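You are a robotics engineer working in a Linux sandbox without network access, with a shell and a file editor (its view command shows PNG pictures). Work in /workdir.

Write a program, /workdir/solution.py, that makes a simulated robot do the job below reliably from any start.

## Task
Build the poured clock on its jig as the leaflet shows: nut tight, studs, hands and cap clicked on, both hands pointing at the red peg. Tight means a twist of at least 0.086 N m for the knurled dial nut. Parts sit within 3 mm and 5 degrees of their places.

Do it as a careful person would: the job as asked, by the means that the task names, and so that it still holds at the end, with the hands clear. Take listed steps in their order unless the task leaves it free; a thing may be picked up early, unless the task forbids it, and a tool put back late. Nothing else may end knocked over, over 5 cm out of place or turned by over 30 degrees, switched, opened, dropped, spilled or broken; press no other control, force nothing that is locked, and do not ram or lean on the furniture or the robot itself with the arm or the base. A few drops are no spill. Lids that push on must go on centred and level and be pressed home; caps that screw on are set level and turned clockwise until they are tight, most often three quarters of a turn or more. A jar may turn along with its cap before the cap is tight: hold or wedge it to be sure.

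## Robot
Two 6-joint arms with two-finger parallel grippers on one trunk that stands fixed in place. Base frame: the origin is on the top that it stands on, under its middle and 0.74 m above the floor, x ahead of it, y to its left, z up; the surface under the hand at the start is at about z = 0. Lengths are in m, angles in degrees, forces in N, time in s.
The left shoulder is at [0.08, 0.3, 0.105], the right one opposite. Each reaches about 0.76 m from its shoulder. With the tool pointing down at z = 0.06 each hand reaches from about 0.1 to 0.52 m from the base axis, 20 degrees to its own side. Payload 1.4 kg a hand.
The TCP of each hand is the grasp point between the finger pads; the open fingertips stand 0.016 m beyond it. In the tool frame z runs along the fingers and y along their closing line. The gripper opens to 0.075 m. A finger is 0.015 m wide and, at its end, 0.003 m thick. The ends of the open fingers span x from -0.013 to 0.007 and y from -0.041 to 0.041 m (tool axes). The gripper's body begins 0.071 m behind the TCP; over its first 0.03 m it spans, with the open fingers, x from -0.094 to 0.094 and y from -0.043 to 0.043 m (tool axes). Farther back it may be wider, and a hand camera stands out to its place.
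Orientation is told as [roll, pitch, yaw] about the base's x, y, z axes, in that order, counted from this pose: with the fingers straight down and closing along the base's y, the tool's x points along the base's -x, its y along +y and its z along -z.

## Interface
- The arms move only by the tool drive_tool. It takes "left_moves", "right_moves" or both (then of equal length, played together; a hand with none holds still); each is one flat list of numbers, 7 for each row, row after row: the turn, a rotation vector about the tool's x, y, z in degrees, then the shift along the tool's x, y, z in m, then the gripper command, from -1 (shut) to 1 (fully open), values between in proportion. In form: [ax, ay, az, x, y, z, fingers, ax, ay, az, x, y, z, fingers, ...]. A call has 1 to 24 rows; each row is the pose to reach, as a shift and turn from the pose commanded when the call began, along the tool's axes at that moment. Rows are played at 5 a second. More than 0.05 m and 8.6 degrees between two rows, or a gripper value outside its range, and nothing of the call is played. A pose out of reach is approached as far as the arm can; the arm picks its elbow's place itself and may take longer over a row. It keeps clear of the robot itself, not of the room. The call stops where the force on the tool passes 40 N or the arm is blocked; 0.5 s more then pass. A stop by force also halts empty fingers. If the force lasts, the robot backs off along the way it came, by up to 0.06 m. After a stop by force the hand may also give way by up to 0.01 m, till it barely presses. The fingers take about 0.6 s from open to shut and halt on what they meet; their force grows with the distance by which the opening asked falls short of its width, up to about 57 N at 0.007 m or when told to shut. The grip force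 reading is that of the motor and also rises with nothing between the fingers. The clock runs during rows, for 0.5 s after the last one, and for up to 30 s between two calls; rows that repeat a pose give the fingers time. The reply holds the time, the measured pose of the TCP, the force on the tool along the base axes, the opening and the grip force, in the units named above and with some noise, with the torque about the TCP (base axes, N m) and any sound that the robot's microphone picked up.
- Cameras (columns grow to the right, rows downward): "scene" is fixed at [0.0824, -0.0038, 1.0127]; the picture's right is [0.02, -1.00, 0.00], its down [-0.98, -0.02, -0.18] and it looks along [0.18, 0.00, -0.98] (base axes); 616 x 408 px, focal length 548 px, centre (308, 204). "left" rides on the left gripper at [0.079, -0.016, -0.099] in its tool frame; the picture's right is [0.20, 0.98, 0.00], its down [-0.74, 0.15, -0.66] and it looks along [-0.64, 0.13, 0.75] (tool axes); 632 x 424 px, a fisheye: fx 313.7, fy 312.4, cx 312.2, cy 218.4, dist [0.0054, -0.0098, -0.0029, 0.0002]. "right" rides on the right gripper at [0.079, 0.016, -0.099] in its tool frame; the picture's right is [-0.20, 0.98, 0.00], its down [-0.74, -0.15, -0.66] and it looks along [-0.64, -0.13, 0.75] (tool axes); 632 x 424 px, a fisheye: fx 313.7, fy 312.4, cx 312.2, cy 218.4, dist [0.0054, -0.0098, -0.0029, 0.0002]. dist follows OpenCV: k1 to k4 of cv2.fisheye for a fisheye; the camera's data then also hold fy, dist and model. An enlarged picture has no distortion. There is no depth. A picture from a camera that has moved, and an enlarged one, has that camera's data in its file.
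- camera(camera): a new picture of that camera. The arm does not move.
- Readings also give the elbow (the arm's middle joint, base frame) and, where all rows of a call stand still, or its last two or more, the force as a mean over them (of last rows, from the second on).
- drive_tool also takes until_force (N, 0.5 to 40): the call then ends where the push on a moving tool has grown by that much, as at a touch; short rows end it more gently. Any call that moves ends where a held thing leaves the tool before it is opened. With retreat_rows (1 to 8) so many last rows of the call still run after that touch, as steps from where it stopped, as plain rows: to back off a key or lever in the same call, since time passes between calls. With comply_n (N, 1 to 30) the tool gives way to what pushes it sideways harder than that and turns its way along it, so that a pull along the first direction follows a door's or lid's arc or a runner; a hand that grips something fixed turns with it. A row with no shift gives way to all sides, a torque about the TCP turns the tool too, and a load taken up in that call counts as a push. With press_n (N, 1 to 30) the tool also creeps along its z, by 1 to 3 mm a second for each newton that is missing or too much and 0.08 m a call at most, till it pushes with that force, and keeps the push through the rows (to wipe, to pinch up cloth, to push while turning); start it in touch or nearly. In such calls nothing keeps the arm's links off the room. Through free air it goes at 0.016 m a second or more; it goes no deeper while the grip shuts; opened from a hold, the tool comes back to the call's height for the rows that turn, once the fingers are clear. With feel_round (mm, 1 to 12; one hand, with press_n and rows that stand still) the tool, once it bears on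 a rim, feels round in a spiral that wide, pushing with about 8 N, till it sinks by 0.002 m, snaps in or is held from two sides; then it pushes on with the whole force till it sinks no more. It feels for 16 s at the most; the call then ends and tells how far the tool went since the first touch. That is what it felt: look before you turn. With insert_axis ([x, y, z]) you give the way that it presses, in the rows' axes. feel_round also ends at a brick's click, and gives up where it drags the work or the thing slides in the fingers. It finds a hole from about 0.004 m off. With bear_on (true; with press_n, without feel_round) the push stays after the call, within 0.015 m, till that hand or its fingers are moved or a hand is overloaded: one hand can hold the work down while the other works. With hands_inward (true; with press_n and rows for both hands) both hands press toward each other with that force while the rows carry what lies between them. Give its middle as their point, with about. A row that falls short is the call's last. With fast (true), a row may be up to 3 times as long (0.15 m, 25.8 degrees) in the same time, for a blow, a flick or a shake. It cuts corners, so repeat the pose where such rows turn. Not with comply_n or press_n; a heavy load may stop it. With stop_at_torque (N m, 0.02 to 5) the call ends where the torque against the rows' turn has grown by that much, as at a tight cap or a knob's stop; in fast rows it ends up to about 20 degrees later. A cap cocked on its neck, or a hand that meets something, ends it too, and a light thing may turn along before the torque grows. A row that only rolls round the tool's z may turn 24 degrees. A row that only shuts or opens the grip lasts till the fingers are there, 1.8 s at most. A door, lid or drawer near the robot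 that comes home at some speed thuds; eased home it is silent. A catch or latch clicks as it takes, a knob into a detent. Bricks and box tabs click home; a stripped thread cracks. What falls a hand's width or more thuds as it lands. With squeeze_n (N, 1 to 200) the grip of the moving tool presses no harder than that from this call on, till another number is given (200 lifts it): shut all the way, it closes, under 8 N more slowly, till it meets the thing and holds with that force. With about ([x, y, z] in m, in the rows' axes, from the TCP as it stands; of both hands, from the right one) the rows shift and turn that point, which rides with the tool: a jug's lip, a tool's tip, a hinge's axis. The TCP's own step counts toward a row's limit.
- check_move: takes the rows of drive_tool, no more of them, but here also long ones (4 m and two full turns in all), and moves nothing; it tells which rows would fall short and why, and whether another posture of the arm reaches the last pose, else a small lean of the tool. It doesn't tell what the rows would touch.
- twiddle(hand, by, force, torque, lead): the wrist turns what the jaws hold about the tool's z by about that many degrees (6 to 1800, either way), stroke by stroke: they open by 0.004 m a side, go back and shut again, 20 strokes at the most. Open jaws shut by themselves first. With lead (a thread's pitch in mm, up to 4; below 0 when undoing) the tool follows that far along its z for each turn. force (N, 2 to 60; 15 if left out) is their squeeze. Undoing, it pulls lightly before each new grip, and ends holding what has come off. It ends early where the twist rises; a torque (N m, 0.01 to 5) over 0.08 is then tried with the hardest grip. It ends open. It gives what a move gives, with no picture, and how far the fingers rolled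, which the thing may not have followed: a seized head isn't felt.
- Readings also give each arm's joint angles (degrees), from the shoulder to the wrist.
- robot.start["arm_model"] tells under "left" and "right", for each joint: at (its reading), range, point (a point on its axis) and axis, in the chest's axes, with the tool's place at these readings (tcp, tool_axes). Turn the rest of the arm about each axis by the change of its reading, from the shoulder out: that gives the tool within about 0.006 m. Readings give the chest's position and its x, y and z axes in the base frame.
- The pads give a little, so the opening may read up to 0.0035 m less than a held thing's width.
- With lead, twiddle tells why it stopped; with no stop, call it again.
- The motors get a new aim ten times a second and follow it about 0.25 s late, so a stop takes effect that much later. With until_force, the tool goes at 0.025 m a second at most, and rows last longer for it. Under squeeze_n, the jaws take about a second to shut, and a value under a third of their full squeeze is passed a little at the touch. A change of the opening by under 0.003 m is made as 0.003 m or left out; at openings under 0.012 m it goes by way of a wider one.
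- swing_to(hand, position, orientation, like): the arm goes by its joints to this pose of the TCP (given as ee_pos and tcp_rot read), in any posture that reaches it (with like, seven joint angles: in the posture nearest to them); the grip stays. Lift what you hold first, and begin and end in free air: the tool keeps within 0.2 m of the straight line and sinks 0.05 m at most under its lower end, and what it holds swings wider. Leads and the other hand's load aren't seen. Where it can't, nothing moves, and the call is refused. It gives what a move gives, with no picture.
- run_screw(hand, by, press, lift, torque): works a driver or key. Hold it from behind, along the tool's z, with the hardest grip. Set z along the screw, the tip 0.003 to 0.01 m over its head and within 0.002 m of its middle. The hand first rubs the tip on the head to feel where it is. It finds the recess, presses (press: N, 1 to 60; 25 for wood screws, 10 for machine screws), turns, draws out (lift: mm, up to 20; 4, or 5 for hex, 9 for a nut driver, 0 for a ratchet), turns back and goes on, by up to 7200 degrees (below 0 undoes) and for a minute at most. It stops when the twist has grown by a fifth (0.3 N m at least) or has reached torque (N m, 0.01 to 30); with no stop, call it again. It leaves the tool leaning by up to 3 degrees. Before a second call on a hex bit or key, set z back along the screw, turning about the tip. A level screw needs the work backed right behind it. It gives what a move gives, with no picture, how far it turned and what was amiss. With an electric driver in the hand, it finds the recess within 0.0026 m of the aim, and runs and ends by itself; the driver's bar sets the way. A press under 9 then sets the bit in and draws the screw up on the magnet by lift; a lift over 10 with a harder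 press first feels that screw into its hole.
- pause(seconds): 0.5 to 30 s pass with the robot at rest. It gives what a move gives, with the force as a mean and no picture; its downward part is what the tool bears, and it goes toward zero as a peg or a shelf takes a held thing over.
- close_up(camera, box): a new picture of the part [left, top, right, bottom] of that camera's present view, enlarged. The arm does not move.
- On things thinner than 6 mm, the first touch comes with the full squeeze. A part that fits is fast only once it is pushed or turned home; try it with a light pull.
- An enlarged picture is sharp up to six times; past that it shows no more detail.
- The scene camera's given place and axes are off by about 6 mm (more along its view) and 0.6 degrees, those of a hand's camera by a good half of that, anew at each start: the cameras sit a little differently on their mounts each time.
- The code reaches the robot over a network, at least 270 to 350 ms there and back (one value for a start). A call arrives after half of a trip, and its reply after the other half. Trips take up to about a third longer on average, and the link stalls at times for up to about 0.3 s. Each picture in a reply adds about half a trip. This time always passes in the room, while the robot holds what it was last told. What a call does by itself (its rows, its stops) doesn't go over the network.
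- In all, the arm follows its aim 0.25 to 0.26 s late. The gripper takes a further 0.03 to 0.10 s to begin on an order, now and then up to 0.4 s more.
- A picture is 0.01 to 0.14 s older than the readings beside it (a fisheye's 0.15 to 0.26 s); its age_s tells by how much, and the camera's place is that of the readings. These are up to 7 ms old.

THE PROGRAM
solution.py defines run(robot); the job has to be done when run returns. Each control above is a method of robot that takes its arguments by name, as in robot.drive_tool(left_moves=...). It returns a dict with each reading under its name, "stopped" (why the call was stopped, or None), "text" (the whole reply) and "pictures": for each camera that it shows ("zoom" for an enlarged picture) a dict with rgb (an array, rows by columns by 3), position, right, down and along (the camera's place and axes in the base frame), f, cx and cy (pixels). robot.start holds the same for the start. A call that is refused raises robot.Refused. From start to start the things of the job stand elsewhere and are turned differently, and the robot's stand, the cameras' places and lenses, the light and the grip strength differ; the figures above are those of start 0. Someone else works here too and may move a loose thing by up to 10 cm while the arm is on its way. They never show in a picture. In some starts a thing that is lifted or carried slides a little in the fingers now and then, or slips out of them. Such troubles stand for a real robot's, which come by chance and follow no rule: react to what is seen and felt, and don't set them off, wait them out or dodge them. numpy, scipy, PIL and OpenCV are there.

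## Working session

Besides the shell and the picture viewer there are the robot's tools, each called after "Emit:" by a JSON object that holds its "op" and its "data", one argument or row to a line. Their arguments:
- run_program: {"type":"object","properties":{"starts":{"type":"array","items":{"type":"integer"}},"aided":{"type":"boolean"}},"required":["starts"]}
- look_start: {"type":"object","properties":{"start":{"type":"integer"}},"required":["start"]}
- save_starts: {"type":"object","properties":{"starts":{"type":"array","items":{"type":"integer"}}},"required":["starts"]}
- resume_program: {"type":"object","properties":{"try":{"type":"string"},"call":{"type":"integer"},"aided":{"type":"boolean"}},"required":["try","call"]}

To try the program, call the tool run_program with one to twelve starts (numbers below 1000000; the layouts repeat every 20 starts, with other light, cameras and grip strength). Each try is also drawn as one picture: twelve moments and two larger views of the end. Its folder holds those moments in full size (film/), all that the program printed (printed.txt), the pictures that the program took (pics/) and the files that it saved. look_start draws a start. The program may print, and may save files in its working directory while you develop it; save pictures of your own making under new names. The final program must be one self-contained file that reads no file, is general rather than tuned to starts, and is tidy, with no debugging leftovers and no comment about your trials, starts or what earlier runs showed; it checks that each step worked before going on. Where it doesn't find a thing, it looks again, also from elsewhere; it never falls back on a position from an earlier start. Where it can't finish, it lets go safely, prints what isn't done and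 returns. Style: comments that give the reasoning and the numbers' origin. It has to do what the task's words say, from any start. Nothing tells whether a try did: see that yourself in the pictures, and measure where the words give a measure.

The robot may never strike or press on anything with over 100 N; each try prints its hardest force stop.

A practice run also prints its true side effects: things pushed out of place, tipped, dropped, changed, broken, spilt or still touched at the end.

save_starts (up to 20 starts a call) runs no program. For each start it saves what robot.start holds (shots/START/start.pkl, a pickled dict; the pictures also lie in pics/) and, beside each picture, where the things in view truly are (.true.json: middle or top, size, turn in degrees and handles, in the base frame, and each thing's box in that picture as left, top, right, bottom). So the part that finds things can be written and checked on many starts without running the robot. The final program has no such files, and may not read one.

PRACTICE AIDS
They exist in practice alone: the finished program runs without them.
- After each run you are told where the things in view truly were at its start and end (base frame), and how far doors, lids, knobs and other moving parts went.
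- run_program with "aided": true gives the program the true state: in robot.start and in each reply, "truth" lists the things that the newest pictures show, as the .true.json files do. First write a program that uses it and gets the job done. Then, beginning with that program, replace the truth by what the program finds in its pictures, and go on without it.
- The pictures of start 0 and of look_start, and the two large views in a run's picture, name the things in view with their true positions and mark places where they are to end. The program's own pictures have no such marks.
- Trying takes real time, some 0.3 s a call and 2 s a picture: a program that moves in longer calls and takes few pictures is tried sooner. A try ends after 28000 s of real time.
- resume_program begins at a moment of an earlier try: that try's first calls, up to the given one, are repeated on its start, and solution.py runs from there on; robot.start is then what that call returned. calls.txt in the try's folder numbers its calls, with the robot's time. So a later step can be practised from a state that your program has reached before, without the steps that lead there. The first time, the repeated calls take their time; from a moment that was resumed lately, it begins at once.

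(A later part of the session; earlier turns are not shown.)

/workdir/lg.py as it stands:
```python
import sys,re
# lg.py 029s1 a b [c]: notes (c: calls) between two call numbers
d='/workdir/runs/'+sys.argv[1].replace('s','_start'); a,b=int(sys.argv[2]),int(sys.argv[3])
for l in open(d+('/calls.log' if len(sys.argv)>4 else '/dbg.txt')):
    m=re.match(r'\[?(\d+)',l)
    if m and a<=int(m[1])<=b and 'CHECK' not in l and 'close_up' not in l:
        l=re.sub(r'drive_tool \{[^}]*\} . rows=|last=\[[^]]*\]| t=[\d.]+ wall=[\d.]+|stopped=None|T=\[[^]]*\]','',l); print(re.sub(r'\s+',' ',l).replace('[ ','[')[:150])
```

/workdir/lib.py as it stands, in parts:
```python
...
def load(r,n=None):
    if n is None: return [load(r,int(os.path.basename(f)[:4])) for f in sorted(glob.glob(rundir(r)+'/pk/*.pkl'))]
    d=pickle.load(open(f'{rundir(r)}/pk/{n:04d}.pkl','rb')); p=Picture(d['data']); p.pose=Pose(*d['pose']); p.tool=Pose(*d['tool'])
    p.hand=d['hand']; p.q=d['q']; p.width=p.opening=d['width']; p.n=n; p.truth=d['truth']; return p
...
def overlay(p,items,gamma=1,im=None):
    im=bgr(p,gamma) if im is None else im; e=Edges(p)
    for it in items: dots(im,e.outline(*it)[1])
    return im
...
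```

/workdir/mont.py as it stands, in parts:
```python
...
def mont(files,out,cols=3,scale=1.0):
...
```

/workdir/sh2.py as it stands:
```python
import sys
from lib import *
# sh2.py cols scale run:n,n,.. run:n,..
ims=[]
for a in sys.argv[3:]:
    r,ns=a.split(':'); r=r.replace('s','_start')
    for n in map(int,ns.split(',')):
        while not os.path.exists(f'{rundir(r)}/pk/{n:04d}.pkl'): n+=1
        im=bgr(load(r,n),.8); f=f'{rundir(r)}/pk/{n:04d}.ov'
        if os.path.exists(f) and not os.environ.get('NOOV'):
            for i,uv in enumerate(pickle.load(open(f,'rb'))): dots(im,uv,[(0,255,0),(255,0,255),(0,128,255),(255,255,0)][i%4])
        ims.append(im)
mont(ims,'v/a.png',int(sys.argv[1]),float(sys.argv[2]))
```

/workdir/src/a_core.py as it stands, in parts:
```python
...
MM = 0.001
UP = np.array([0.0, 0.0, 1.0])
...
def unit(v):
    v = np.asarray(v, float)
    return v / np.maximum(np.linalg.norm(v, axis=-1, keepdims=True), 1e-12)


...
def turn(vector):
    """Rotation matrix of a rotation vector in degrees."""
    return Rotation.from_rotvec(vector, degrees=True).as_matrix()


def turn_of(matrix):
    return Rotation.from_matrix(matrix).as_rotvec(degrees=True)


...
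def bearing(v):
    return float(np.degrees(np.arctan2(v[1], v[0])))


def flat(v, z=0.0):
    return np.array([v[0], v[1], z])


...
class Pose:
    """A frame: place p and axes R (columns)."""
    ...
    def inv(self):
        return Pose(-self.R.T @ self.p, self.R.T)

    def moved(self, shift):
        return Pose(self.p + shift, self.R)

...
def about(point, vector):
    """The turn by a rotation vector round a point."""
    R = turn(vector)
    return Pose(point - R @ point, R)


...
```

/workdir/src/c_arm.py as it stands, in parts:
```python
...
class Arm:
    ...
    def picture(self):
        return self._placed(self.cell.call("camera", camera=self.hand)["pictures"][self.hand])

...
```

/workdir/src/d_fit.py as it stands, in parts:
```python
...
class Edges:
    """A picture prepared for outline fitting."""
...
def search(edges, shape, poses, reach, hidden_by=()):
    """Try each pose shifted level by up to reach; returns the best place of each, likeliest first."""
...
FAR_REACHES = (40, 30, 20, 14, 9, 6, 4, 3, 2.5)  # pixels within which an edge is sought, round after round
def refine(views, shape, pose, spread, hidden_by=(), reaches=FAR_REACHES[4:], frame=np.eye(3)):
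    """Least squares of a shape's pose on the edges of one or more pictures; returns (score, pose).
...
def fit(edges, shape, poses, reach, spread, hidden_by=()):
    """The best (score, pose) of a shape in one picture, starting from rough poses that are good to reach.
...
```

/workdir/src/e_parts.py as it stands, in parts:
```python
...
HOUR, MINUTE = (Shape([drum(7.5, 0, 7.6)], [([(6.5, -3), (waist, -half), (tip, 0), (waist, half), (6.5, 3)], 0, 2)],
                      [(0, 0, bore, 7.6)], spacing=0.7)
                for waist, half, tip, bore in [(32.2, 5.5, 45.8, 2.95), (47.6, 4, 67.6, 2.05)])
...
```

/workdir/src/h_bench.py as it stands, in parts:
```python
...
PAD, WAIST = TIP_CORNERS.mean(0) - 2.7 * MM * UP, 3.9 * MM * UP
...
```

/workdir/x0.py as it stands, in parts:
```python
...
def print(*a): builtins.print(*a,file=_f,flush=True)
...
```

Emit:
{"op": "run_program", "data": {
  "starts": [1,7,9,4,13,16]
}}

```text
start 1: the program ran to its end; ended at 2431 s after 1035 calls; force stops 0; side effects: none; picture: runs/033_start1/film.png
truly, at the start (base frame, m): clock jig middle [0.312, -0.053, 0.023], turned -90.0 degrees; clock movement middle [0.323, -0.222, 0.036], turned -113.0 degrees; rubber washer middle [0.307, -0.303, 0.018], turned -90.0 degrees; poured clock face middle [0.328, 0.25, 0.034], turned -108.0 degrees; knurled dial nut middle [0.249, -0.406, 0.013], turned 7.0 degrees; hour stud middle [0.247, -0.208, 0.02], turned -90.0 degrees; hour stud middle [0.247, -0.25, 0.02], turned -90.0 degrees; hour stud middle [0.152, -0.271, 0.007], turned 89.0 degrees; hour stud middle [0.27, -0.341, 0.016], turned 59.0 degrees; short hour hand middle [0.391, -0.303, 0.02], turned -90.0 degrees; long minute hand middle [0.377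, -0.358, 0.02], turned -90.0 degrees; centre cap middle [0.27, -0.443, 0.005], turned -121.0 degrees; clock parts board middle [0.327, -0.303, 0.011], turned -90.0 degrees; clock face board middle [0.328, 0.25, 0.016], turned -108.0 degrees; purple t-shirt middle [0.568, 0.347, 0.035], its own corners (two of the hem, then the upper outer ends) [[0.649, 0.342, 0.002], [0.573, 0.324, 0.001], [0.552, 0.445, 0.001], [0.629, 0.274, 0.003]], the middle of its top edge [0.476, 0.4, 0.002], 17% lying open; pair of blue shorts middle [0.583, -0.484, 0.034], its own corners (two of the hem, then the upper outer ends) [[0.629, -0.494, 0.001], [0.62, -0.365, 0.001], [0.516, -0.366, 0.006], [0.49, -0.514, 0.002]], the middle of its top edge [0.563, -0.408, 0.001], 18% lying open
truly, at the end (base frame, m): clock jig middle [0.312, -0.053, 0.023], turned -90.0 degrees; clock movement middle [0.312, -0.052, 0.045], turned 0.0 degrees; poured clock face middle [0.312, -0.052, 0.04], turned -90.0 degrees; knurled dial nut middle [0.312, -0.052, 0.047], turned 93.0 degrees; hour stud middle [0.252, -0.052, 0.046], turned -75.0 degrees; hour stud middle [0.372, -0.052, 0.046], turned -59.0 degrees; hour stud middle [0.311, -0.112, 0.046], turned 148.0 degrees; hour stud middle [0.312, 0.008, 0.046], turned 102.0 degrees; short hour hand middle [0.331, -0.052, 0.056], turned -90.0 degrees; long minute hand middle [0.342, -0.052, 0.064], turned -90.0 degrees; centre cap middle [0.286, -0.374, 0.014], turned -114.0 degrees; clock parts board middle [0.327, -0.303, 0.011], turned -90.0 degrees; clock face board middle [0.328, 0.25, 0.016], turned -108.0 degrees; pair of blue shorts middle [0.583, -0.484, 0.034], its own corners (two of the hem, then the upper outer ends) [[0.629, -0.494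, 0.001], [0.62, -0.365, 0.001], [0.516, -0.366, 0.006], [0.49, -0.514, 0.002]], the middle of its top edge [0.563, -0.408, 0.001], 18% lying open; purple t-shirt middle [0.568, 0.347, 0.035], its own corners (two of the hem, then the upper outer ends) [[0.649, 0.342, 0.002], [0.573, 0.324, 0.001], [0.552, 0.445, 0.001], [0.629, 0.274, 0.003]], the middle of its top edge [0.476, 0.4, 0.002], 17% lying open

start 7: the program ran to its end; ended at 1956 s after 806 calls; force stops 0; side effects: none; picture: runs/033_start7/film.png
truly, at the start (base frame, m): clock jig middle [0.273, -0.054, 0.023], turned -108.0 degrees; clock movement middle [0.338, -0.199, 0.036], turned 5.0 degrees; rubber washer middle [0.307, -0.303, 0.018], turned -90.0 degrees; poured clock face middle [0.331, 0.251, 0.034], turned -105.0 degrees; knurled dial nut middle [0.252, -0.388, 0.013], turned -90.0 degrees; hour stud middle [0.247, -0.208, 0.02], turned -90.0 degrees; hour stud middle [0.162, -0.245, 0.007], turned 161.0 degrees; hour stud middle [0.247, -0.292, 0.02], turned -90.0 degrees; hour stud middle [0.15, -0.321, 0.007], turned 89.0 degrees; short hour hand middle [0.391, -0.303, 0.02], turned -90.0 degrees; long minute hand middle [0.377, -0.358, 0.02], turned -90.0 degrees; centre cap middle [0.29, -0.418, 0.014], turned 76.0 degrees; clock parts board middle [0.327, -0.303, 0.011], turned -90.0 degrees; clock face board middle [0.331, 0.251, 0.016], turned -105.0 degrees; purple t-shirt middle [0.568, 0.347, 0.035], its own corners (two of the hem, then the upper outer ends) [[0.649, 0.342, 0.002], [0.573, 0.324, 0.001], [0.552, 0.445, 0.001], [0.629, 0.274, 0.003]], the middle of its top edge [0.476, 0.4, 0.002], 17% lying open; pair of blue shorts middle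 [0.583, -0.484, 0.034], its own corners (two of the hem, then the upper outer ends) [[0.629, -0.494, 0.001], [0.62, -0.365, 0.001], [0.516, -0.366, 0.006], [0.49, -0.514, 0.002]], the middle of its top edge [0.563, -0.408, 0.001], 18% lying open
truly, at the end (base frame, m): clock jig middle [0.273, -0.054, 0.023], turned -109.0 degrees; clock movement middle [0.273, -0.053, 0.045], turned 71.0 degrees; poured clock face middle [0.274, -0.053, 0.04], turned -109.0 degrees; knurled dial nut middle [0.273, -0.053, 0.047], turned -42.0 degrees; hour stud middle [0.217, -0.034, 0.046], turned -178.0 degrees; hour stud middle [0.33, -0.072, 0.046], turned -46.0 degrees; hour stud middle [0.254, -0.11, 0.046], turned 150.0 degrees; short hour hand middle [0.291, -0.06, 0.056], turned -109.0 degrees; long minute hand middle [0.301, -0.063, 0.064], turned -109.0 degrees; centre cap middle [0.273, -0.053, 0.073], turned 144.0 degrees; clock parts board middle [0.327, -0.303, 0.011], turned -90.0 degrees; clock face board middle [0.331, 0.251, 0.016], turned -105.0 degrees; purple t-shirt middle [0.568, 0.347, 0.035], its own corners (two of the hem, then the upper outer ends) [[0.649, 0.342, 0.002], [0.573, 0.324, 0.001], [0.552, 0.445, 0.001], [0.629, 0.274, 0.003]], the middle of its top edge [0.476, 0.4, 0.002], 17% lying open; pair of blue shorts middle [0.583, -0.484, 0.034], its own corners (two of the hem, then the upper outer ends) [[0.629, -0.494, 0.001], [0.62, -0.365, 0.001], [0.516, -0.366, 0.006], [0.49, -0.514, 0.002]], the middle of its top edge [0.563, -0.408, 0.001], 18% lying open

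start 9: the program ran to its end; ended at 1526 s after 589 calls; force stops 0; side effects: none; picture: runs/033_start9/film.png
truly, at the start (base frame, m): clock jig middle [0.312, -0.003, 0.023], turned -90.0 degrees; clock movement middle [0.375, -0.154, 0.036], turned -73.0 degrees; rubber washer middle [0.307, -0.253, 0.018], turned -90.0 degrees; poured clock face middle [0.287, 0.26, 0.034], turned -77.0 degrees; knurled dial nut middle [0.227, -0.343, 0.013], turned 50.0 degrees; hour stud middle [0.247, -0.158, 0.02], turned -90.0 degrees; hour stud middle [0.247, -0.2, 0.02], turned -90.0 degrees; hour stud middle [0.145, -0.25, 0.007], turned -113.0 degrees; hour stud middle [0.277, -0.303, 0.016], turned -10.0 degrees; short hour hand middle [0.391, -0.253, 0.02], turned -90.0 degrees; long minute hand middle [0.377, -0.308, 0.02], turned -90.0 degrees; centre cap middle [0.32, -0.417, 0.005], turned 150.0 degrees; clock parts board middle [0.327, -0.253, 0.011], turned -90.0 degrees; clock face board middle [0.287, 0.26, 0.016], turned -77.0 degrees; purple t-shirt middle [0.568, 0.397, 0.035], its own corners (two of the hem, then the upper outer ends) [[0.649, 0.392, 0.002], [0.573, 0.374, 0.001], [0.552, 0.495, 0.001], [0.629, 0.324, 0.003]], the middle of its top edge [0.476, 0.45, 0.002], 17% lying open; pair of blue shorts middle [0.583, -0.434, 0.034], its own corners (two of the hem, then the upper outer ends) [[0.629, -0.444, 0.001], [0.62, -0.315, 0.001], [0.516, -0.316, 0.006], [0.49, -0.464, 0.002]], the middle of its top edge [0.563, -0.358, 0.001], 18% lying open
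truly, at the end (base frame, m): clock jig middle [0.312, -0.003, 0.023], turned -90.0 degrees; clock movement middle [0.313, -0.004, 0.045], turned 0.0 degrees; poured clock face middle [0.312, -0.003, 0.04], turned -90.0 degrees; knurled dial nut middle [0.313, -0.004, 0.047], turned 101.0 degrees; hour stud middle [0.252, -0.003, 0.046], turned -72.0 degrees; hour stud middle [0.372, -0.003, 0.046], turned -73.0 degrees; short hour hand middle [0.332, -0.005, 0.056], turned -93.0 degrees; long minute hand middle [0.343, -0.005, 0.064], turned -92.0 degrees; centre cap middle [0.313, -0.004, 0.073], turned -135.0 degrees; clock face board middle [0.287, 0.26, 0.016], turned -77.0 degrees; clock parts board middle [0.327, -0.253, 0.011], turned -90.0 degrees; purple t-shirt middle [0.568, 0.397, 0.035], its own corners (two of the hem, then the upper outer ends) [[0.649, 0.392, 0.002], [0.573, 0.374, 0.001], [0.552, 0.495, 0.001], [0.629, 0.324, 0.003]], the middle of its top edge [0.476, 0.45, 0.002], 17% lying open; pair of blue shorts middle [0.583, -0.434, 0.034], its own corners (two of the hem, then the upper outer ends) [[0.629, -0.444, 0.001], [0.62, -0.315, 0.001], [0.516, -0.316, 0.006], [0.49, -0.464, 0.002]], the middle of its top edge [0.563, -0.358, 0.001], 18% lying open

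start 4: the program ran to its end; ended at 2287 s after 899 calls; force stops 0; side effects: none; picture: runs/033_start4/film.png
truly, at the start (base frame, m): clock jig middle [0.262, 0.097, 0.023], turned -90.0 degrees; clock movement middle [0.336, -0.074, 0.036], turned -82.0 degrees; rubber washer middle [0.257, -0.153, 0.018], turned -90.0 degrees; poured clock face middle [0.261, 0.364, 0.034], turned -113.0 degrees; knurled dial nut middle [0.202, -0.238, 0.013], turned -90.0 degrees; hour stud middle [0.119, -0.049, 0.007], turned -98.0 degrees; hour stud middle [0.221, -0.111, 0.016], turned -95.0 degrees; hour stud middle [0.197, -0.142, 0.02], turned -90.0 degrees; hour stud middle [0.205, -0.216, 0.016], turned -2.0 degrees; short hour hand middle [0.341, -0.153, 0.02], turned -90.0 degrees; long minute hand middle [0.327, -0.208, 0.02], turned -90.0 degrees; centre cap middle [0.266, -0.316, 0.005], turned -65.0 degrees; pair of blue shorts middle [0.533, -0.334, 0.034], its own corners (two of the hem, then the upper outer ends) [[0.579, -0.344, 0.001], [0.57, -0.215, 0.001], [0.466, -0.216, 0.006], [0.44, -0.364, 0.002]], the middle of its top edge [0.513, -0.258, 0.001], 18% lying open; clock face board middle [0.261, 0.364, 0.016], turned -113.0 degrees; clock leaflet middle [0.529, 0.126, 0.133], turned -93.0 degrees; clock parts board middle [0.277, -0.153, 0.011], turned -90.0 degrees
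truly, at the end (base frame, m): clock jig middle [0.262, 0.097, 0.023], turned -90.0 degrees; clock movement middle [0.262, 0.097, 0.045], turned -1.0 degrees; poured clock face middle [0.262, 0.098, 0.04], turned -91.0 degrees; knurled dial nut middle [0.262, 0.097, 0.047], turned -112.0 degrees; hour stud middle [0.13, -0.071, 0.007], turned 176.0 degrees; hour stud middle [0.263, 0.158, 0.046], turned -37.0 degrees; hour stud middle [0.322, 0.097, 0.046], turned -89.0 degrees; hour stud middle [0.202, 0.099, 0.046], turned 163.0 degrees; short hour hand middle [0.341, -0.153, 0.02], turned -90.0 degrees; long minute hand middle [0.327, -0.208, 0.02], turned -90.0 degrees; centre cap middle [0.266, -0.316, 0.005], turned -65.0 degrees; clock face board middle [0.261, 0.364, 0.016], turned -113.0 degrees; clock parts board middle [0.277, -0.153, 0.011], turned -90.0 degrees; purple t-shirt middle [0.518, 0.497, 0.035], its own corners (two of the hem, then the upper outer ends) [[0.599, 0.492, 0.002], [0.523, 0.474, 0.001], [0.502, 0.595, 0.001], [0.579, 0.424, 0.003]], the middle of its top edge [0.426, 0.55, 0.002], 17% lying open; clock leaflet middle [0.529, 0.126, 0.133], turned -93.0 degrees

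start 13: the program ran to its end; ended at 2137 s after 874 calls; force stops 0; side effects: none; picture: runs/033_start13/film.png
truly, at the start (base frame, m): clock jig middle [0.334, 0.001, 0.023], turned -96.0 degrees; clock movement middle [0.314, -0.172, 0.036], turned 166.0 degrees; rubber washer middle [0.306, -0.249, 0.018], turned -85.0 degrees; poured clock face middle [0.312, 0.281, 0.034], turned -53.0 degrees; knurled dial nut middle [0.274, -0.365, 0.013], turned -132.0 degrees; hour stud middle [0.278, -0.159, 0.016], turned 175.0 degrees; hour stud middle [0.241, -0.202, 0.02], turned -85.0 degrees; hour stud middle [0.27, -0.25, 0.016], turned 153.0 degrees; hour stud middle [0.229, -0.302, 0.016], turned -150.0 degrees; short hour hand middle [0.39, -0.242, 0.02], turned -85.0 degrees; long minute hand middle [0.381, -0.298, 0.02], turned -85.0 degrees; centre cap middle [0.331, -0.356, 0.014], turned 7.0 degrees; clock face board middle [0.312, 0.281, 0.016], turned -53.0 degrees; clock parts board middle [0.326, -0.248, 0.011], turned -85.0 degrees; purple t-shirt middle [0.568, 0.397, 0.035], its own corners (two of the hem, then the upper outer ends) [[0.649, 0.392, 0.002], [0.573, 0.374, 0.001], [0.552, 0.495, 0.001], [0.629, 0.324, 0.003]], the middle of its top edge [0.476, 0.45, 0.002], 17% lying open; pair of blue shorts middle [0.583, -0.434, 0.034], its own corners (two of the hem, then the upper outer ends) [[0.629, -0.444, 0.001], [0.62, -0.315, 0.001], [0.516, -0.316, 0.006], [0.49, -0.464, 0.002]], the middle of its top edge [0.563, -0.358, 0.001], 18% lying open
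truly, at the end (base frame, m): clock jig middle [0.334, 0.001, 0.023], turned -96.0 degrees; clock movement middle [0.334, 0.0, 0.045], turned -97.0 degrees; rubber washer middle [0.334, 0.001, 0.036], turned -66.0 degrees; poured clock face middle [0.334, 0.001, 0.04], turned -97.0 degrees; knurled dial nut middle [0.334, 0.0, 0.047], turned -100.0 degrees; hour stud middle [0.327, -0.058, 0.046], turned 41.0 degrees; hour stud middle [0.341, 0.061, 0.046], turned -69.0 degrees; hour stud middle [0.393, -0.006, 0.046], turned -176.0 degrees; hour stud middle [0.274, 0.008, 0.046], turned -121.0 degrees; short hour hand middle [0.353, -0.003, 0.056], turned -99.0 degrees; long minute hand middle [0.364, -0.003, 0.064], turned -97.0 degrees; centre cap middle [0.427, -0.31, 0.014], turned 24.0 degrees; clock parts board middle [0.325, -0.247, 0.011], turned -85.0 degrees; clock face board middle [0.312, 0.281, 0.016], turned -53.0 degrees; pair of blue shorts middle [0.583, -0.434, 0.034], its own corners (two of the hem, then the upper outer ends) [[0.629, -0.444, 0.001], [0.62, -0.315, 0.001], [0.516, -0.316, 0.006], [0.49, -0.464, 0.002]], the middle of its top edge [0.563, -0.358, 0.001], 18% lying open; purple t-shirt middle [0.568, 0.397, 0.035], its own corners (two of the hem, then the upper outer ends) [[0.649, 0.392, 0.002], [0.573, 0.374, 0.001], [0.552, 0.495, 0.001], [0.629, 0.324, 0.003]], the middle of its top edge [0.476, 0.45, 0.002], 17% lying open

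start 16: the program ran to its end; ended at 2383 s after 946 calls; force stops 0; side effects: none; picture: runs/033_start16/film.png
truly, at the start (base frame, m): clock jig middle [0.262, 0.047, 0.023], turned -90.0 degrees; clock movement middle [0.328, -0.11, 0.036], turned 161.0 degrees; rubber washer middle [0.264, -0.204, 0.018], turned -92.0 degrees; poured clock face middle [0.235, 0.306, 0.034], turned -97.0 degrees; knurled dial nut middle [0.205, -0.287, 0.013], turned -92.0 degrees; hour stud middle [0.248, -0.111, 0.016], turned 135.0 degrees; hour stud middle [0.232, -0.151, 0.016], turned 82.0 degrees; hour stud middle [0.204, -0.191, 0.02], turned -92.0 degrees; hour stud middle [0.196, -0.263, 0.016], turned 179.0 degrees; short hour hand middle [0.348, -0.208, 0.02], turned -92.0 degrees; long minute hand middle [0.332, -0.262, 0.02], turned -92.0 degrees; centre cap middle [0.267, -0.278, 0.014], turned 25.0 degrees; pair of blue shorts middle [0.533, -0.384, 0.034], its own corners (two of the hem, then the upper outer ends) [[0.579, -0.394, 0.001], [0.57, -0.265, 0.001], [0.466, -0.266, 0.006], [0.44, -0.414, 0.002]], the middle of its top edge [0.513, -0.308, 0.001], 18% lying open; clock parts board middle [0.284, -0.205, 0.011], turned -92.0 degrees; clock face board middle [0.235, 0.306, 0.016], turned -97.0 degrees; purple t-shirt middle [0.518, 0.447, 0.035], its own corners (two of the hem, then the upper outer ends) [[0.599, 0.442, 0.002], [0.523, 0.424, 0.001], [0.502, 0.545, 0.001], [0.579, 0.374, 0.003]], the middle of its top edge [0.426, 0.5, 0.002], 17% lying open
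truly, at the end (base frame, m): clock jig middle [0.262, 0.047, 0.023], turned -90.0 degrees; poured clock face middle [0.263, 0.049, 0.04], turned -90.0 degrees; knurled dial nut middle [0.263, 0.048, 0.047], turned -24.0 degrees; hour stud middle [0.262, -0.011, 0.046], turned 89.0 degrees; hour stud middle [0.323, 0.048, 0.046], turned -61.0 degrees; hour stud middle [0.203, 0.049, 0.046], turned 105.0 degrees; short hour hand middle [0.282, 0.048, 0.056], turned -91.0 degrees; long minute hand middle [0.293, 0.045, 0.064], turned -96.0 degrees; centre cap middle [0.267, -0.278, 0.014], turned 25.0 degrees; clock parts board middle [0.284, -0.205, 0.011], turned -92.0 degrees; clock face board middle [0.235, 0.306, 0.016], turned -97.0 degrees; pair of blue shorts middle [0.533, -0.384, 0.034], its own corners (two of the hem, then the upper outer ends) [[0.579, -0.394, 0.001], [0.57, -0.265, 0.001], [0.466, -0.266, 0.006], [0.44, -0.414, 0.002]], the middle of its top edge [0.513, -0.308, 0.001], 18% lying open; purple t-shirt middle [0.518, 0.447, 0.035], its own corners (two of the hem, then the upper outer ends) [[0.599, 0.442, 0.002], [0.523, 0.424, 0.001], [0.502, 0.545, 0.001], [0.579, 0.374, 0.003]], the middle of its top edge [0.426, 0.5, 0.002], 17% lying open
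```

```bash
cd /workdir && N=100 python3 sm.py -6 | grep -vE ': (hold|spot) ' | cut -c1-125 | awk '/^0/{n=0} n++<16'
```

```text
033_start1 NOT DONE [1035]
 [120] washer on th: NOTE slid washer 0.83 [-0.1 -0.4 0.7] [-0.3 -6.1 0. ]
 [156] face on the : NOTE slid face 0.71 [-0.5 0.1 1.2] [0.8 0.6 0.3]
 [448] stud 4 click: plan stud 10.02 (157,-272,18 y-15 l-24) 26.00 (160,-138,17 y90 l48)
 [460] stud 4 click: set down [ 0.1 0.2 -0.9] [ 0.4 -0.6 1.1]
 [477] stud 4 click: plan stud 5.71 (165,-121,18 y92 l-32) 26.00 (238,-330,34 y-30 l48)
 [490] stud 4 click: set down [ 0.2 -1. -2.7] [0.6 0.8 0.2]
 [557] hour hand cl: circled feel_round 1.00 [-0.4 0.1 0.7] [0.6 0.5 2.4]
 [612] cap clicked : plan cap 9.02 (267,-449,17 y-90 l-32) 24.20 (187,-450,16 y-75 l48)
 [625] cap clicked : set down [ 0.6 0.3 -0.4] [-0.4 0.6 0.6]
 [641] cap clicked : plan cap 6.50 (194,-469,17 y-76 l-32) 24.20 (272,-395,25 y-30 l48)
 [650] cap clicked : NOTE slid cap 0.50 [ 0.6 -0. -0.3] [ 0. -30.4 -0. ]
 [653] cap clicked : set down [-0.5 0.4 0.5] [-1.3 -0.7 3.7]
 [677] cap clicked : plan cap 6.42 (273,-396,25 y-30 l48) 24.20 (288,-395,27 y30 l-32)
 [689] cap clicked : set down [-1.5 -0.9 3.8] [4.6 2.3 6.6]
 [707] cap clicked : plan cap 6.76 (271,-406,25 y32 l48) 24.20 (282,-378,26 y-75 l-32)
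033_start13 NOT DONE [874]
 [188] nut on the s: circled circle 0.50 [ 0.7 -0. -0.4] [2.9 2.4 1.2]
 [306] stud 1 click: circled circle 1.00 [ 0.3 -0.2 -0.6] [4.7 3.3 2.3]
 [335] stud 2 click: NOTE slid stud 0.71 [-0.2 -0.1 -0.3] [-0.4 -1.2 0. ]
 [371] stud 3 click: NOTE slid stud 0.76 [ 0.4 -0.2 -0.8] [ 0. -4.4 -0. ]
 [403] stud 4 click: plan stud 6.94 (271,-160,25 y15 l48) 26.00 (216,-94,19 y120 l-32)
 [415] stud 4 click: set down [ 0.6 -0.9 0.5] [-0.4 -0.3 1. ]
 [437] stud 4 click: plan stud 10.54 (227,-111,17 y121 l44) 26.00 (254,-290,35 y-45 l-32)
 [452] stud 4 click: set down [0.4 1.1 0.1] [ 1.9 -2. 0.3]
 [521] hour hand cl: circled feel_round 1.00 [-0.5 0.1 0.4] [-2.3 -2.6 0.3]
 [586] cap clicked : plan cap 6.43 (322,-351,25 y-15 l48) 24.20 (310,-440,18 y-90 l-32)
 [589] cap clicked : LOST the cap is not where it was seen
 [676] cap clicked : plan cap 7.02 (413,-306,25 y-45 l48) 24.20 (315,-318,27 y-60 l-32)
 [684] cap clicked : LOST the fingers have missed the cap
 [771] cap clicked : plan cap 6.90 (418,-321,25 y30 l48) 24.20 (315,-318,27 y-60 l-32)
 [779] cap clicked : LOST the fingers have missed the cap
033_start16 NOT DONE [946]
 [89] movement in : NOTE slid movement 0.72 [ 0.7 0.1 -2.7] [ 0.2 -3.2 0.3]
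 [381] stud 3 click: plan stud 11.26 (196,-271,27 y86 l40) 26.00 (208,-232,35 y-0 l-32)
 [395] stud 3 click: set down [-0.8 0. 0.2] [2.6 1.2 0.5]
 [451] stud 4 click: plan stud 6.55 (239,-112,25 y15 l48) 26.00 (250,-153,28 y90 l-32)
 [464] stud 4 click: set down [-1.5 -4.6 3.6] [0.7 0. 7.5]
 [488] stud 4 click: plan stud 6.59 (255,-176,25 y106 l48) 26.00 (209,-232,35 y0 l-32)
 [502] stud 4 click: set down [-0.9 -0.4 0.4] [-1.7 -0.7 -1. ]
 [572] hour hand cl: circled feel_round 1.00 [-0.8 -0.8 4.5] [-0.6 -1.2 15.2]
 [611] minute hand : NOTE slid minute hand 0.44 [-1.3 -0. -0. ] [-0.1 10.7 -0.4]
 [618] minute hand : circled feel_round 9.50 [-1.1 0.8 -0.5] [0.7 1.9 1. ]
 [656] cap clicked : plan cap 5.80 (257,-275,25 y-15 l48) 24.20 (257,-377,18 y-45 l-32)
 [661] cap clicked : miss [ 1.3 2. 14.7]
 [661] cap clicked : LOST the fingers do not get down to the cap
 [751] cap clicked : plan cap 5.80 (257,-274,25 y-15 l48) 24.20 (257,-377,18 y-45 l-32)
 [756] cap clicked : miss [ 1.3 0.2 10.8]
033_start4 NOT DONE [899]
 [377] stud 3 click: plan stud 6.32 (204,-225,27 y-91 l-32) 26.00 (192,-64,34 y60 l48)
 [388] stud 3 click: LOST the stud is not in the fingers
 [480] stud 3 click: plan stud 6.39 (236,-197,27 y-94 l-32) 26.00 (192,-64,34 y60 l48)
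 [495] stud 3 click: set down [ 0.1 -0.1 -0.7] [ 0.8 1.1 -2.3]
 [544] stud 4 click: plan stud 5.98 (251,26,59 y60 l48) 26.00 (130,-93,19 y90 l-32)
 [547] stud 4 click: LOST the stud is not where it was seen
 [630] stud 4 click: plan stud 5.98 (251,26,59 y60 l48) 26.00 (130,-93,19 y90 l-32)
 [633] stud 4 click: LOST the stud is not where it was seen
 [714] stud 4 click: plan stud inf
 [729] stud 4 click: set down [ 0. -0.3 -0.2] [-0.4 -3.6 0.1]
 [740] stud 4 click: plan stud inf
 [753] stud 4 click: set down [0. 0.3 0. ] [-0.8 -1.7 2.1]
 [764] stud 4 click: plan stud inf
 [777] stud 4 click: set down [ 0.3 0.3 -0.8] [-0.1 1.2 0.5]
 [788] stud 4 click: plan stud inf
033_start7 DONE [806]
 [88] movement in : NOTE slid movement 0.73 [ 1.1 -0. -3.1] [ 0.1 -3.7 0.6]
 [154] face on the : circled circle 3.00 [ 0.2 -0.3 0.3] [ 0.3 -1.6 -0.6]
 [334] stud 2 click: LOST the stud is not in the fingers
 [459] stud 3 click: plan stud 6.68 (163,-235,17 y75 l-32) 26.00 (132,-78,17 y105 l48)
 [472] stud 3 click: set down [-0.2 0.9 -0.4] [-1.2 -2.5 -1. ]
 [483] stud 3 click: plan stud inf
 [495] stud 3 click: set down [ 0.2 -0.7 0.1] [-0.4 -1.3 2. ]
 [512] stud 3 click: plan stud 5.97 (130,-91,18 y90 l-32) 26.00 (238,-329,34 y-30 l48)
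 [525] stud 3 click: set down [ 0.2 -0.3 -1.3] [-0.7 1.2 1. ]
 [602] stud 4 click: plan stud inf
 [627] stud 4 click: plan stud 5.00 (154,-324,19 y-45 l-24) 26.00 (191,-467,19 y-90 l-24)
 [637] stud 4 click: set down [-0.5 1. -0.5] [ 0.4 -1. 1.6]
 [654] stud 4 click: plan stud 5.82 (195,-463,18 y-45 l-32) 26.00 (238,-329,34 y-30 l48)
 [667] stud 4 click: set down [0.4 0.2 0.1] [-1.2 -0.5 -1. ]
033_start9 DONE [589]
 [108] washer on th: miss [-1.9 0.9 -0.7]
 [154] face on the : circled circle 10.00 [1.8 0.4 0.5] [-0.7 0.4 -1.7]
 [157] face on the : NOTE slid face 0.69 [0. 0. 1.1] [ 0.9 0.1 -0. ]
 [157] face on the : face flat [311.7 -0.7 39.8] 0.86 40.32
 [412] stud 4 click: plan stud 9.65 (153,-252,19 y-23 l-24) 26.00 (242,-163,34 y45 l48)
 [422] stud 4 click: NOTE slid stud 0.63 [ 0.1 -0.1 1.6] [0. 1. 0.5]
 [426] stud 4 click: set down [-0.3 1.2 -0.7] [ 1.1 -1. -0.6]
 [491] hour hand cl: circled feel_round 1.00 [-0.3 0. -0.1] [-2.8 -4.3 -0.3]
 [526] minute hand : circled feel_round 9.50 [ 2. -1.6 -1.1] [1.1 1.7 1.3]
 [532] minute hand : circled feel_round 1.00 [ 1. -2. 4.4] [-2.1 -1.6 16.4]
 [541] minute hand : circled feel_round 9.50 [ 0.2 0.3 -1. ] [2.3 2. 1.2]
```

```bash
cd /workdir && grep -h 'spot cap' runs/033_start{1,13,16,7,9}/dbg.txt | awk '{print $1,$4,$(NF-3)}' | head -0; python3 sh2.py 6 0.33 033s1:604,636,670,700 033s13:580,589 033s16:650,659 033s7:770 033s9:556 029s17:745 029s3:515 033s4:538,547,626,708,735,783 033s16:445,464,480 033s4:371,384,386
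```

```text
(no output)
```

View /workdir/v/a.png

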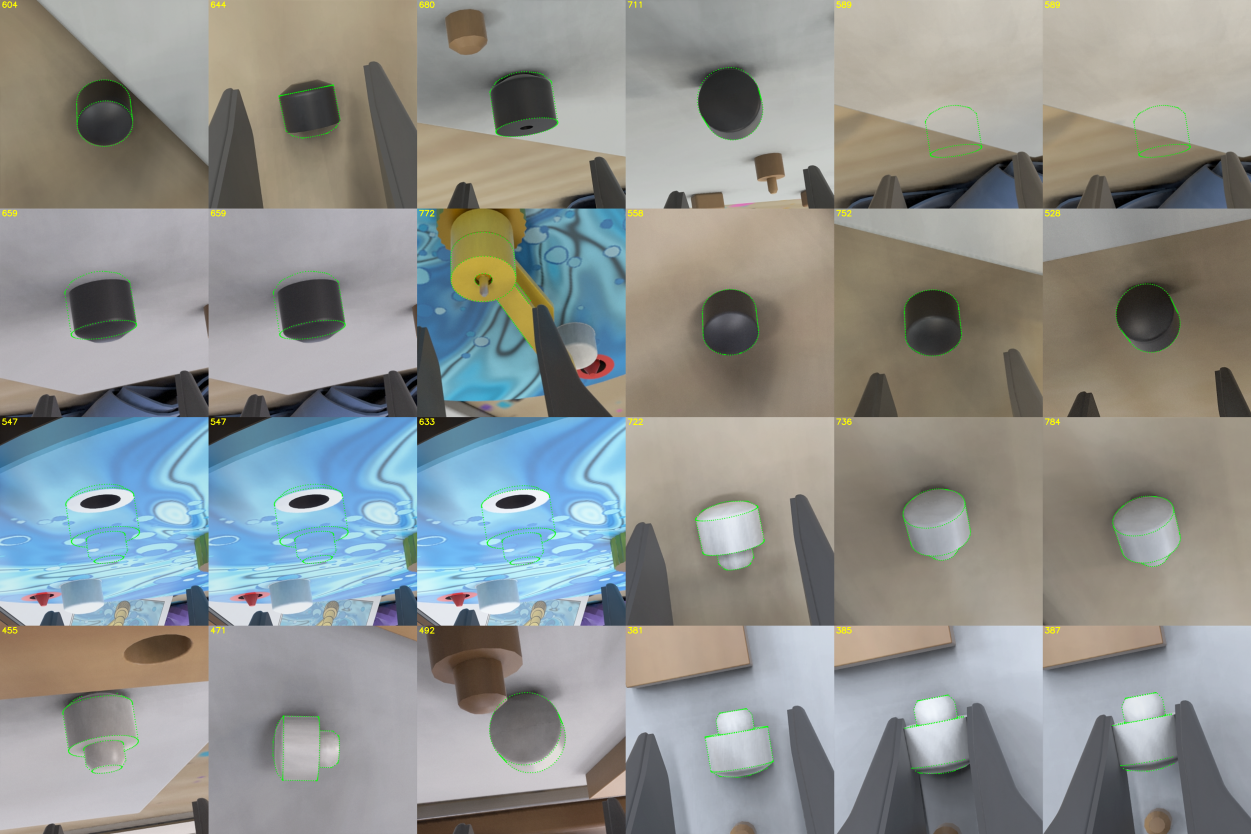

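```bash
cd /workdir && python3 lg.py 033s9 520 552 | cut -c1-105; python3 lg.py 033s16 565 640 | cut -c1-105;  python3 sh2.py 4 0.5 033s9:519,522,527,534 033s16:604,608,611,619
```

```text
[521] hold minute hand 0.85 [0. -0.1 0.2] [0.1 -0.7 -0. ] 
[521] line up 0.73 [311.2 -2.4 59.7] [-0.1 1.1 -15.9] [0.1 0.8 0.1] 
[523] sink 9.50 [-0.4 -1.5 2.3] [-3.7 -3.9 0. ] 
[526] circled feel_round 9.50 [2. -1.6 -1.1] [1.1 1.7 1.3] 
[527] hold minute hand 0.81 [-0.1 -0.1 0.1] [0.1 -0. 0. ] 
[527] line up 0.75 [313.4 -2.9 59.7] [0.3 1.1 -8.4] [0.5 0.7 0.3] 
[529] sink 1.00 [0.8 -2.1 4.9] [-2.5 -0.8 11. ] 
[532] circled feel_round 1.00 [1. -2. 4.4] [-2.1 -1.6 16.4] 
[534] hold minute hand 0.83 [-0.1 -0.1 0.1] [0. 0.1 0.1] 
[534] line up 0.74 [313.8 -3.2 59.7] [0.8 1.8 -12.2] [0.7 -0.3 -0.1] 
[536] hold minute hand 0.83 [-0.1 -0.1 0.1] [0. 0.1 -0.1] 
[536] line up 0.72 [314.3 -3.5 59.7] [0.1 0.5 -13.7] [0.1 -0.1 -0.1] 
[538] sink 9.50 [-1. -1.7 2.4] [-1.3 -2. 3.4] 
[541] circled feel_round 9.50 [0.2 0.3 -1. ] [2.3 2. 1.2] 
[542] hold minute hand 0.82 [-0. -0.1 0.1] [-0. -0.1 0.1] 
[542] line up 0.76 [314.4 -3.5 59.7] [-0.1 -0.4 -8.6] [0.1 0. -0.2] 
[544] sink 1.00 [-0.2 0. 0.3] [-1.1 0.1 0.2] 
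[551] pressed 9.75 [-1.8 -0.6 14. ] [-0.4 -0.1 -1.7] 1 
[566] sink 10.50 [-0.6 -0.9 -0.6] [1.1 1.4 0.4] 
[567] hold hour hand 0.82 [-0.1 -0.1 0.1] [-0.1 0. 0.2] 
[567] line up 0.70 [263.4 48.9 52. ] [0.2 1.3 -9.9] [0.1 0.2 -0.3] 
[569] sink 1.00 [-1.1 -0.8 5.7] [0.1 0.7 11.8] 
[572] circled feel_round 1.00 [-0.8 -0.8 4.5] [-0.6 -1.2 15.2] 
[574] hold hour hand 0.87 [0.1 -0. 0.2] [-0.2 -0.4 2. ] 
[574] line up 0.74 [262.8 47.2 52. ] [-0.4 0.5 -19.7] [0.5 0.3 -2.3] 
[576] sink 10.50 [-0.5 -1.3 -1.8] [1.5 2.7 -0.2] 
[577] hold hour hand 0.82 [-0.1 -0.1 0. ] [-0.2 0.1 0.4] 
[577] line up 0.71 [262.6 47.6 52. ] [0.3 1.8 -8.8] [0.4 -0.1 -0.5] 
[579] hold hour hand 0.82 [-0. -0. 0.1] [0.1 -0.1 0.1] 
[579] line up 0.69 [262.5 47.3 52. ] [0.1 -0.7 -11.1] [-0.3 0.1 -0.3] 
[581] sink 1.00 [0.7 -0.7 1. ] [-0.9 -1.1 0.1] 
[587] pressed 8.50 [0.3 -0.6 14.3] [-0.5 -0.5 -1.1] 1 
[591] spot hour hand 0.79 [262.9 47.5 52. ] 0.00 [0.4 0.2 0. ] 
[591] hand off by 0.65 
[591] ===== minute hand clicked on 
[595] spot minute hand 0.93 [302.1 -259.4 16. ] 0.00 [0.7 1.2 0. ] 
[597] plan minute hand 0.55 (300,-260,36 y13 l16) 27.00 (259,48,79 y14 l16) 
[600] spot minute hand 0.92 [301.9 -260.4 16. ] 0.00 [-0.2 -1. 0. ] 
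[602] miss [-1. 0.3 -0.8] 
[603] width 13.30 
[604] spot minute hand 0.89 [302.9 -260.7 16. ] 0.00 [0.9 0.2 -0. ] 
[606] hold minute hand 0.42 [-0.1 -0. 0.1] [-0. -0.1 -0. ] 
[609] hold minute hand 0.70 [-0.1 0. -0. ] [0.2 0.5 -0. ] 
[609] line up 0.66 [262. 47.8 59.7] [1.6 -1. -17.7] [0.1 -0.6 -0. ] 
[611] hold minute hand 0.33 [-0. -0. 0.] [0. -0.3 -0.1] 
[611] NOTE slid minute hand 0.44 [-1.3 -0. -0. ] [-0.1 10.7 -0.4] 
[611] line up 0.73 [262.7 47.1 59.7] [-1.3 -2.8 -16.2] [2.6 -10.3 0.2] 
[613] hold minute hand 0.46 [-0.1 -0. -0. ] [0.1 -0.6 -0.4] 
[613] line up 0.66 [264.4 46.7 59.7] [2.1 -0.3 -14.3] [-0.2 0.5 0.5] 
[615] sink 9.50 [-0.2 -1. 2.9] [-1.6 -3.7 3.5] 
[618] circled feel_round 9.50 [-1.1 0.8 -0.5] [0.7 1.9 1. ] 
[619] hold minute hand 0.43 [-0.1 -0.1 -0. ] [0.2 0.7 -1.1] 
[619] line up 0.66 [264.1 48.4 59.7] [0.7 0.9 -9.1] [0.2 -0.7 1.2] 
[621] sink 1.00 [-1.4 -0.3 0.8] [-2. -5.1 -0.5] 
[631] pressed 13.50 [-4.3 -2.4 19.2] [-0.3 -1.3 -2.7] 1 
[635] spot minute hand 0.16 [262.4 46.4 59.7] 0.00 [-1.7 -2. 0. ] 
[635] hand off by -0.45 
[635] ===== cap clicked on 
[638] spot cap 0.85 [266. -277. 19.] 180.00 [-0.4 0.2 10. ] 
```

View /workdir/v/a.png

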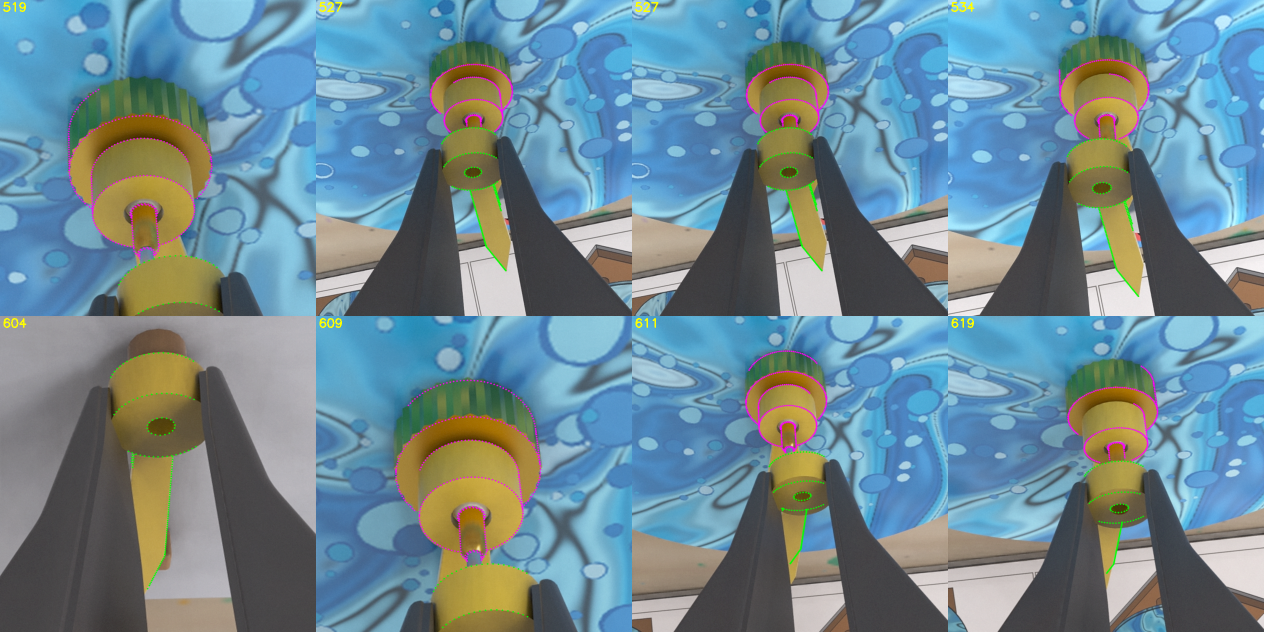

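```bash
cd /workdir && grep -H 'hand off' runs/033_*/dbg.txt | sed -E 's/runs.033_|.dbg.txt:.[0-9]+. hand off by//g' | tr '\n' ' '; cat > t26.py <<'E'
from t19 import *
r,n='033_start16',604
p=load(r,n); sc,P=fit(Edges(p),MINUTE,[Pose(np.array([302.9,-260.7,16])*MM,turn(UP*y)) for y in range(-20,20,2)],.002,[0,0,3,2,2,0]); held=p.tool.inv()@P
print(sc,bearing(P.R[:,0])); ims=[]
for k in (606,611,619):
    e=Edges(load(r,k)); tool=e.picture.tool; before=tool@held; across=unit(flat(tool.R[:,1])); frame=np.column_stack([np.cross(across,UP),across,UP]); spread=[2,2,2,1,.3,1]
    slid=[(about(before@WAIST,frame@[0,sw,yaw])@before).moved(-UP*d*MM) for sw in np.arange(-9,9.1,1.5) for yaw in np.arange(-9,9.1,1.5) for d in (-1,0,1,2)]
    F=sorted((refine([e],MINUTE,st,spread,frame=frame) for st in search(e,MINUTE,slid,.002)[:12]),key=lambda f:-f[0])
    for s,Q in F[:1]+[refine([e],MINUTE,before,[3,3,2,1,.3,1],(),FAR_REACHES,frame)]: print(k,round(s,2),frame.T@(Q.p-before.p)*1000,frame.T@turn_of(Q.R@before.R.T))
    ims.append(overlay(e.picture,[(MINUTE,F[0][1])]))
mont(ims,'v/a.png',3,.6)
E
python3 t26.py
```

```text
start1 0.37 start1 0.60 start13 -1.09 start13 0.14 start16 0.65 start16 -0.45 start7 -0.24 start7 0.55 start9 -1.01 start9 0.01 0.8918573777574691 -2.1409497038458785
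606 0.91 [ 0.25 -0.03 -0.05] [-0.11 -0.34 -2.81]
606 0.9 [-0.29  0.07  0.36] [-0.13 -0.14 -2.8 ]
611 0.84 [ 0.49 -0.03 -0.27] [ 0.01 -0.12 -3.28]
611 0.84 [-0.29  0.07  0.32] [-0.04  0.07 -3.23]
619 0.82 [-0.32 -0.03  0.14] [ 0.65  2.05 -5.22]
619 0.82 [-0.31  0.05  0.14] [ 1.5   1.81 -5.17]
```

```bash
cd /workdir && grep -H 'spot cap' runs/033_start{1,16,9}/dbg.txt runs/029_start3/dbg.txt | sed -E 's/runs.|_start|.dbg.txt:|spot cap //g; s/ +/ /g; s/\] ([0-9.]+) \[[^]]*\] *$/] \1/' | awk 'NR<=16 || /0339|0293|03316.6/' | tr '\n' '|' | cut -c1-1300
```

```text
0331[604] 0.82 [ 266.6 -441.3 10. ] 180.00|0331[616] 0.70 [ 267.7 -443.2 10. ] 180.00|0331[620] 0.86 [ 267.8 -441.9 10. ] 180.00|0331[632] 0.85 [ 191.2 -457.4 6.1] 90.00|0331[644] 0.53 [ 190.8 -458.9 6.1] 90.00|0331[648] 0.64 [ 189.4 -458.5 6.1] 90.00|0331[660] 0.90 [ 280.9 -400.9 19. ] 180.00|0331[680] 0.79 [ 277.1 -397.4 19. ] 180.00|0331[684] 0.51 [ 285.4 -404.2 19. ] 180.00|0331[696] 0.92 [ 282.1 -398.6 15.1] 90.00|0331[711] 0.81 [ 278.8 -400.4 15.1] 90.00|0331[715] 0.56 [ 276.2 -400.6 15.1] 90.00|0331[727] 0.86 [ 277.8 -366.9 19. ] 180.00|0331[747] 0.48 [ 271.3 -361.9 19. ] 180.00|0331[823] 0.83 [ 282.4 -372.5 19. ] 180.00|0331[843] 0.43 [ 273.6 -369.8 19. ] 180.00|03316[638] 0.85 [ 266. -277. 19.] 180.00|03316[659] 0.38 [ 257.8 -273.9 19. ] 180.00|0339[558] 0.93 [ 320.9 -416.8 0. ] 0.00|0339[568] 0.95 [ 321.1 -416.3 0. ] 0.00|0339[572] 0.92 [ 321.6 -417.4 0. ] 0.00|0339[587] 0.91 [314.1 -3.1 67.5] 0.00|0293[510] 0.86 [ 319. -420.9 6.1] 90.00|0293[528] 0.85 [ 319.1 -420.8 6.1] 90.00|0293[532] 0.45 [ 318.5 -423.5 6.1] 90.00|0293[544] 0.93 [ 251.3 -430.5 0. ] 0.00|0293[554] 0.95 [ 251.2 -430.4 0. ] 0.00|0293[558] 0.85 [ 251.1 -431.4 -0. ] 0.00|0293[574] 0.86 [312.8 -1.4 67.5] 0.00|
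```

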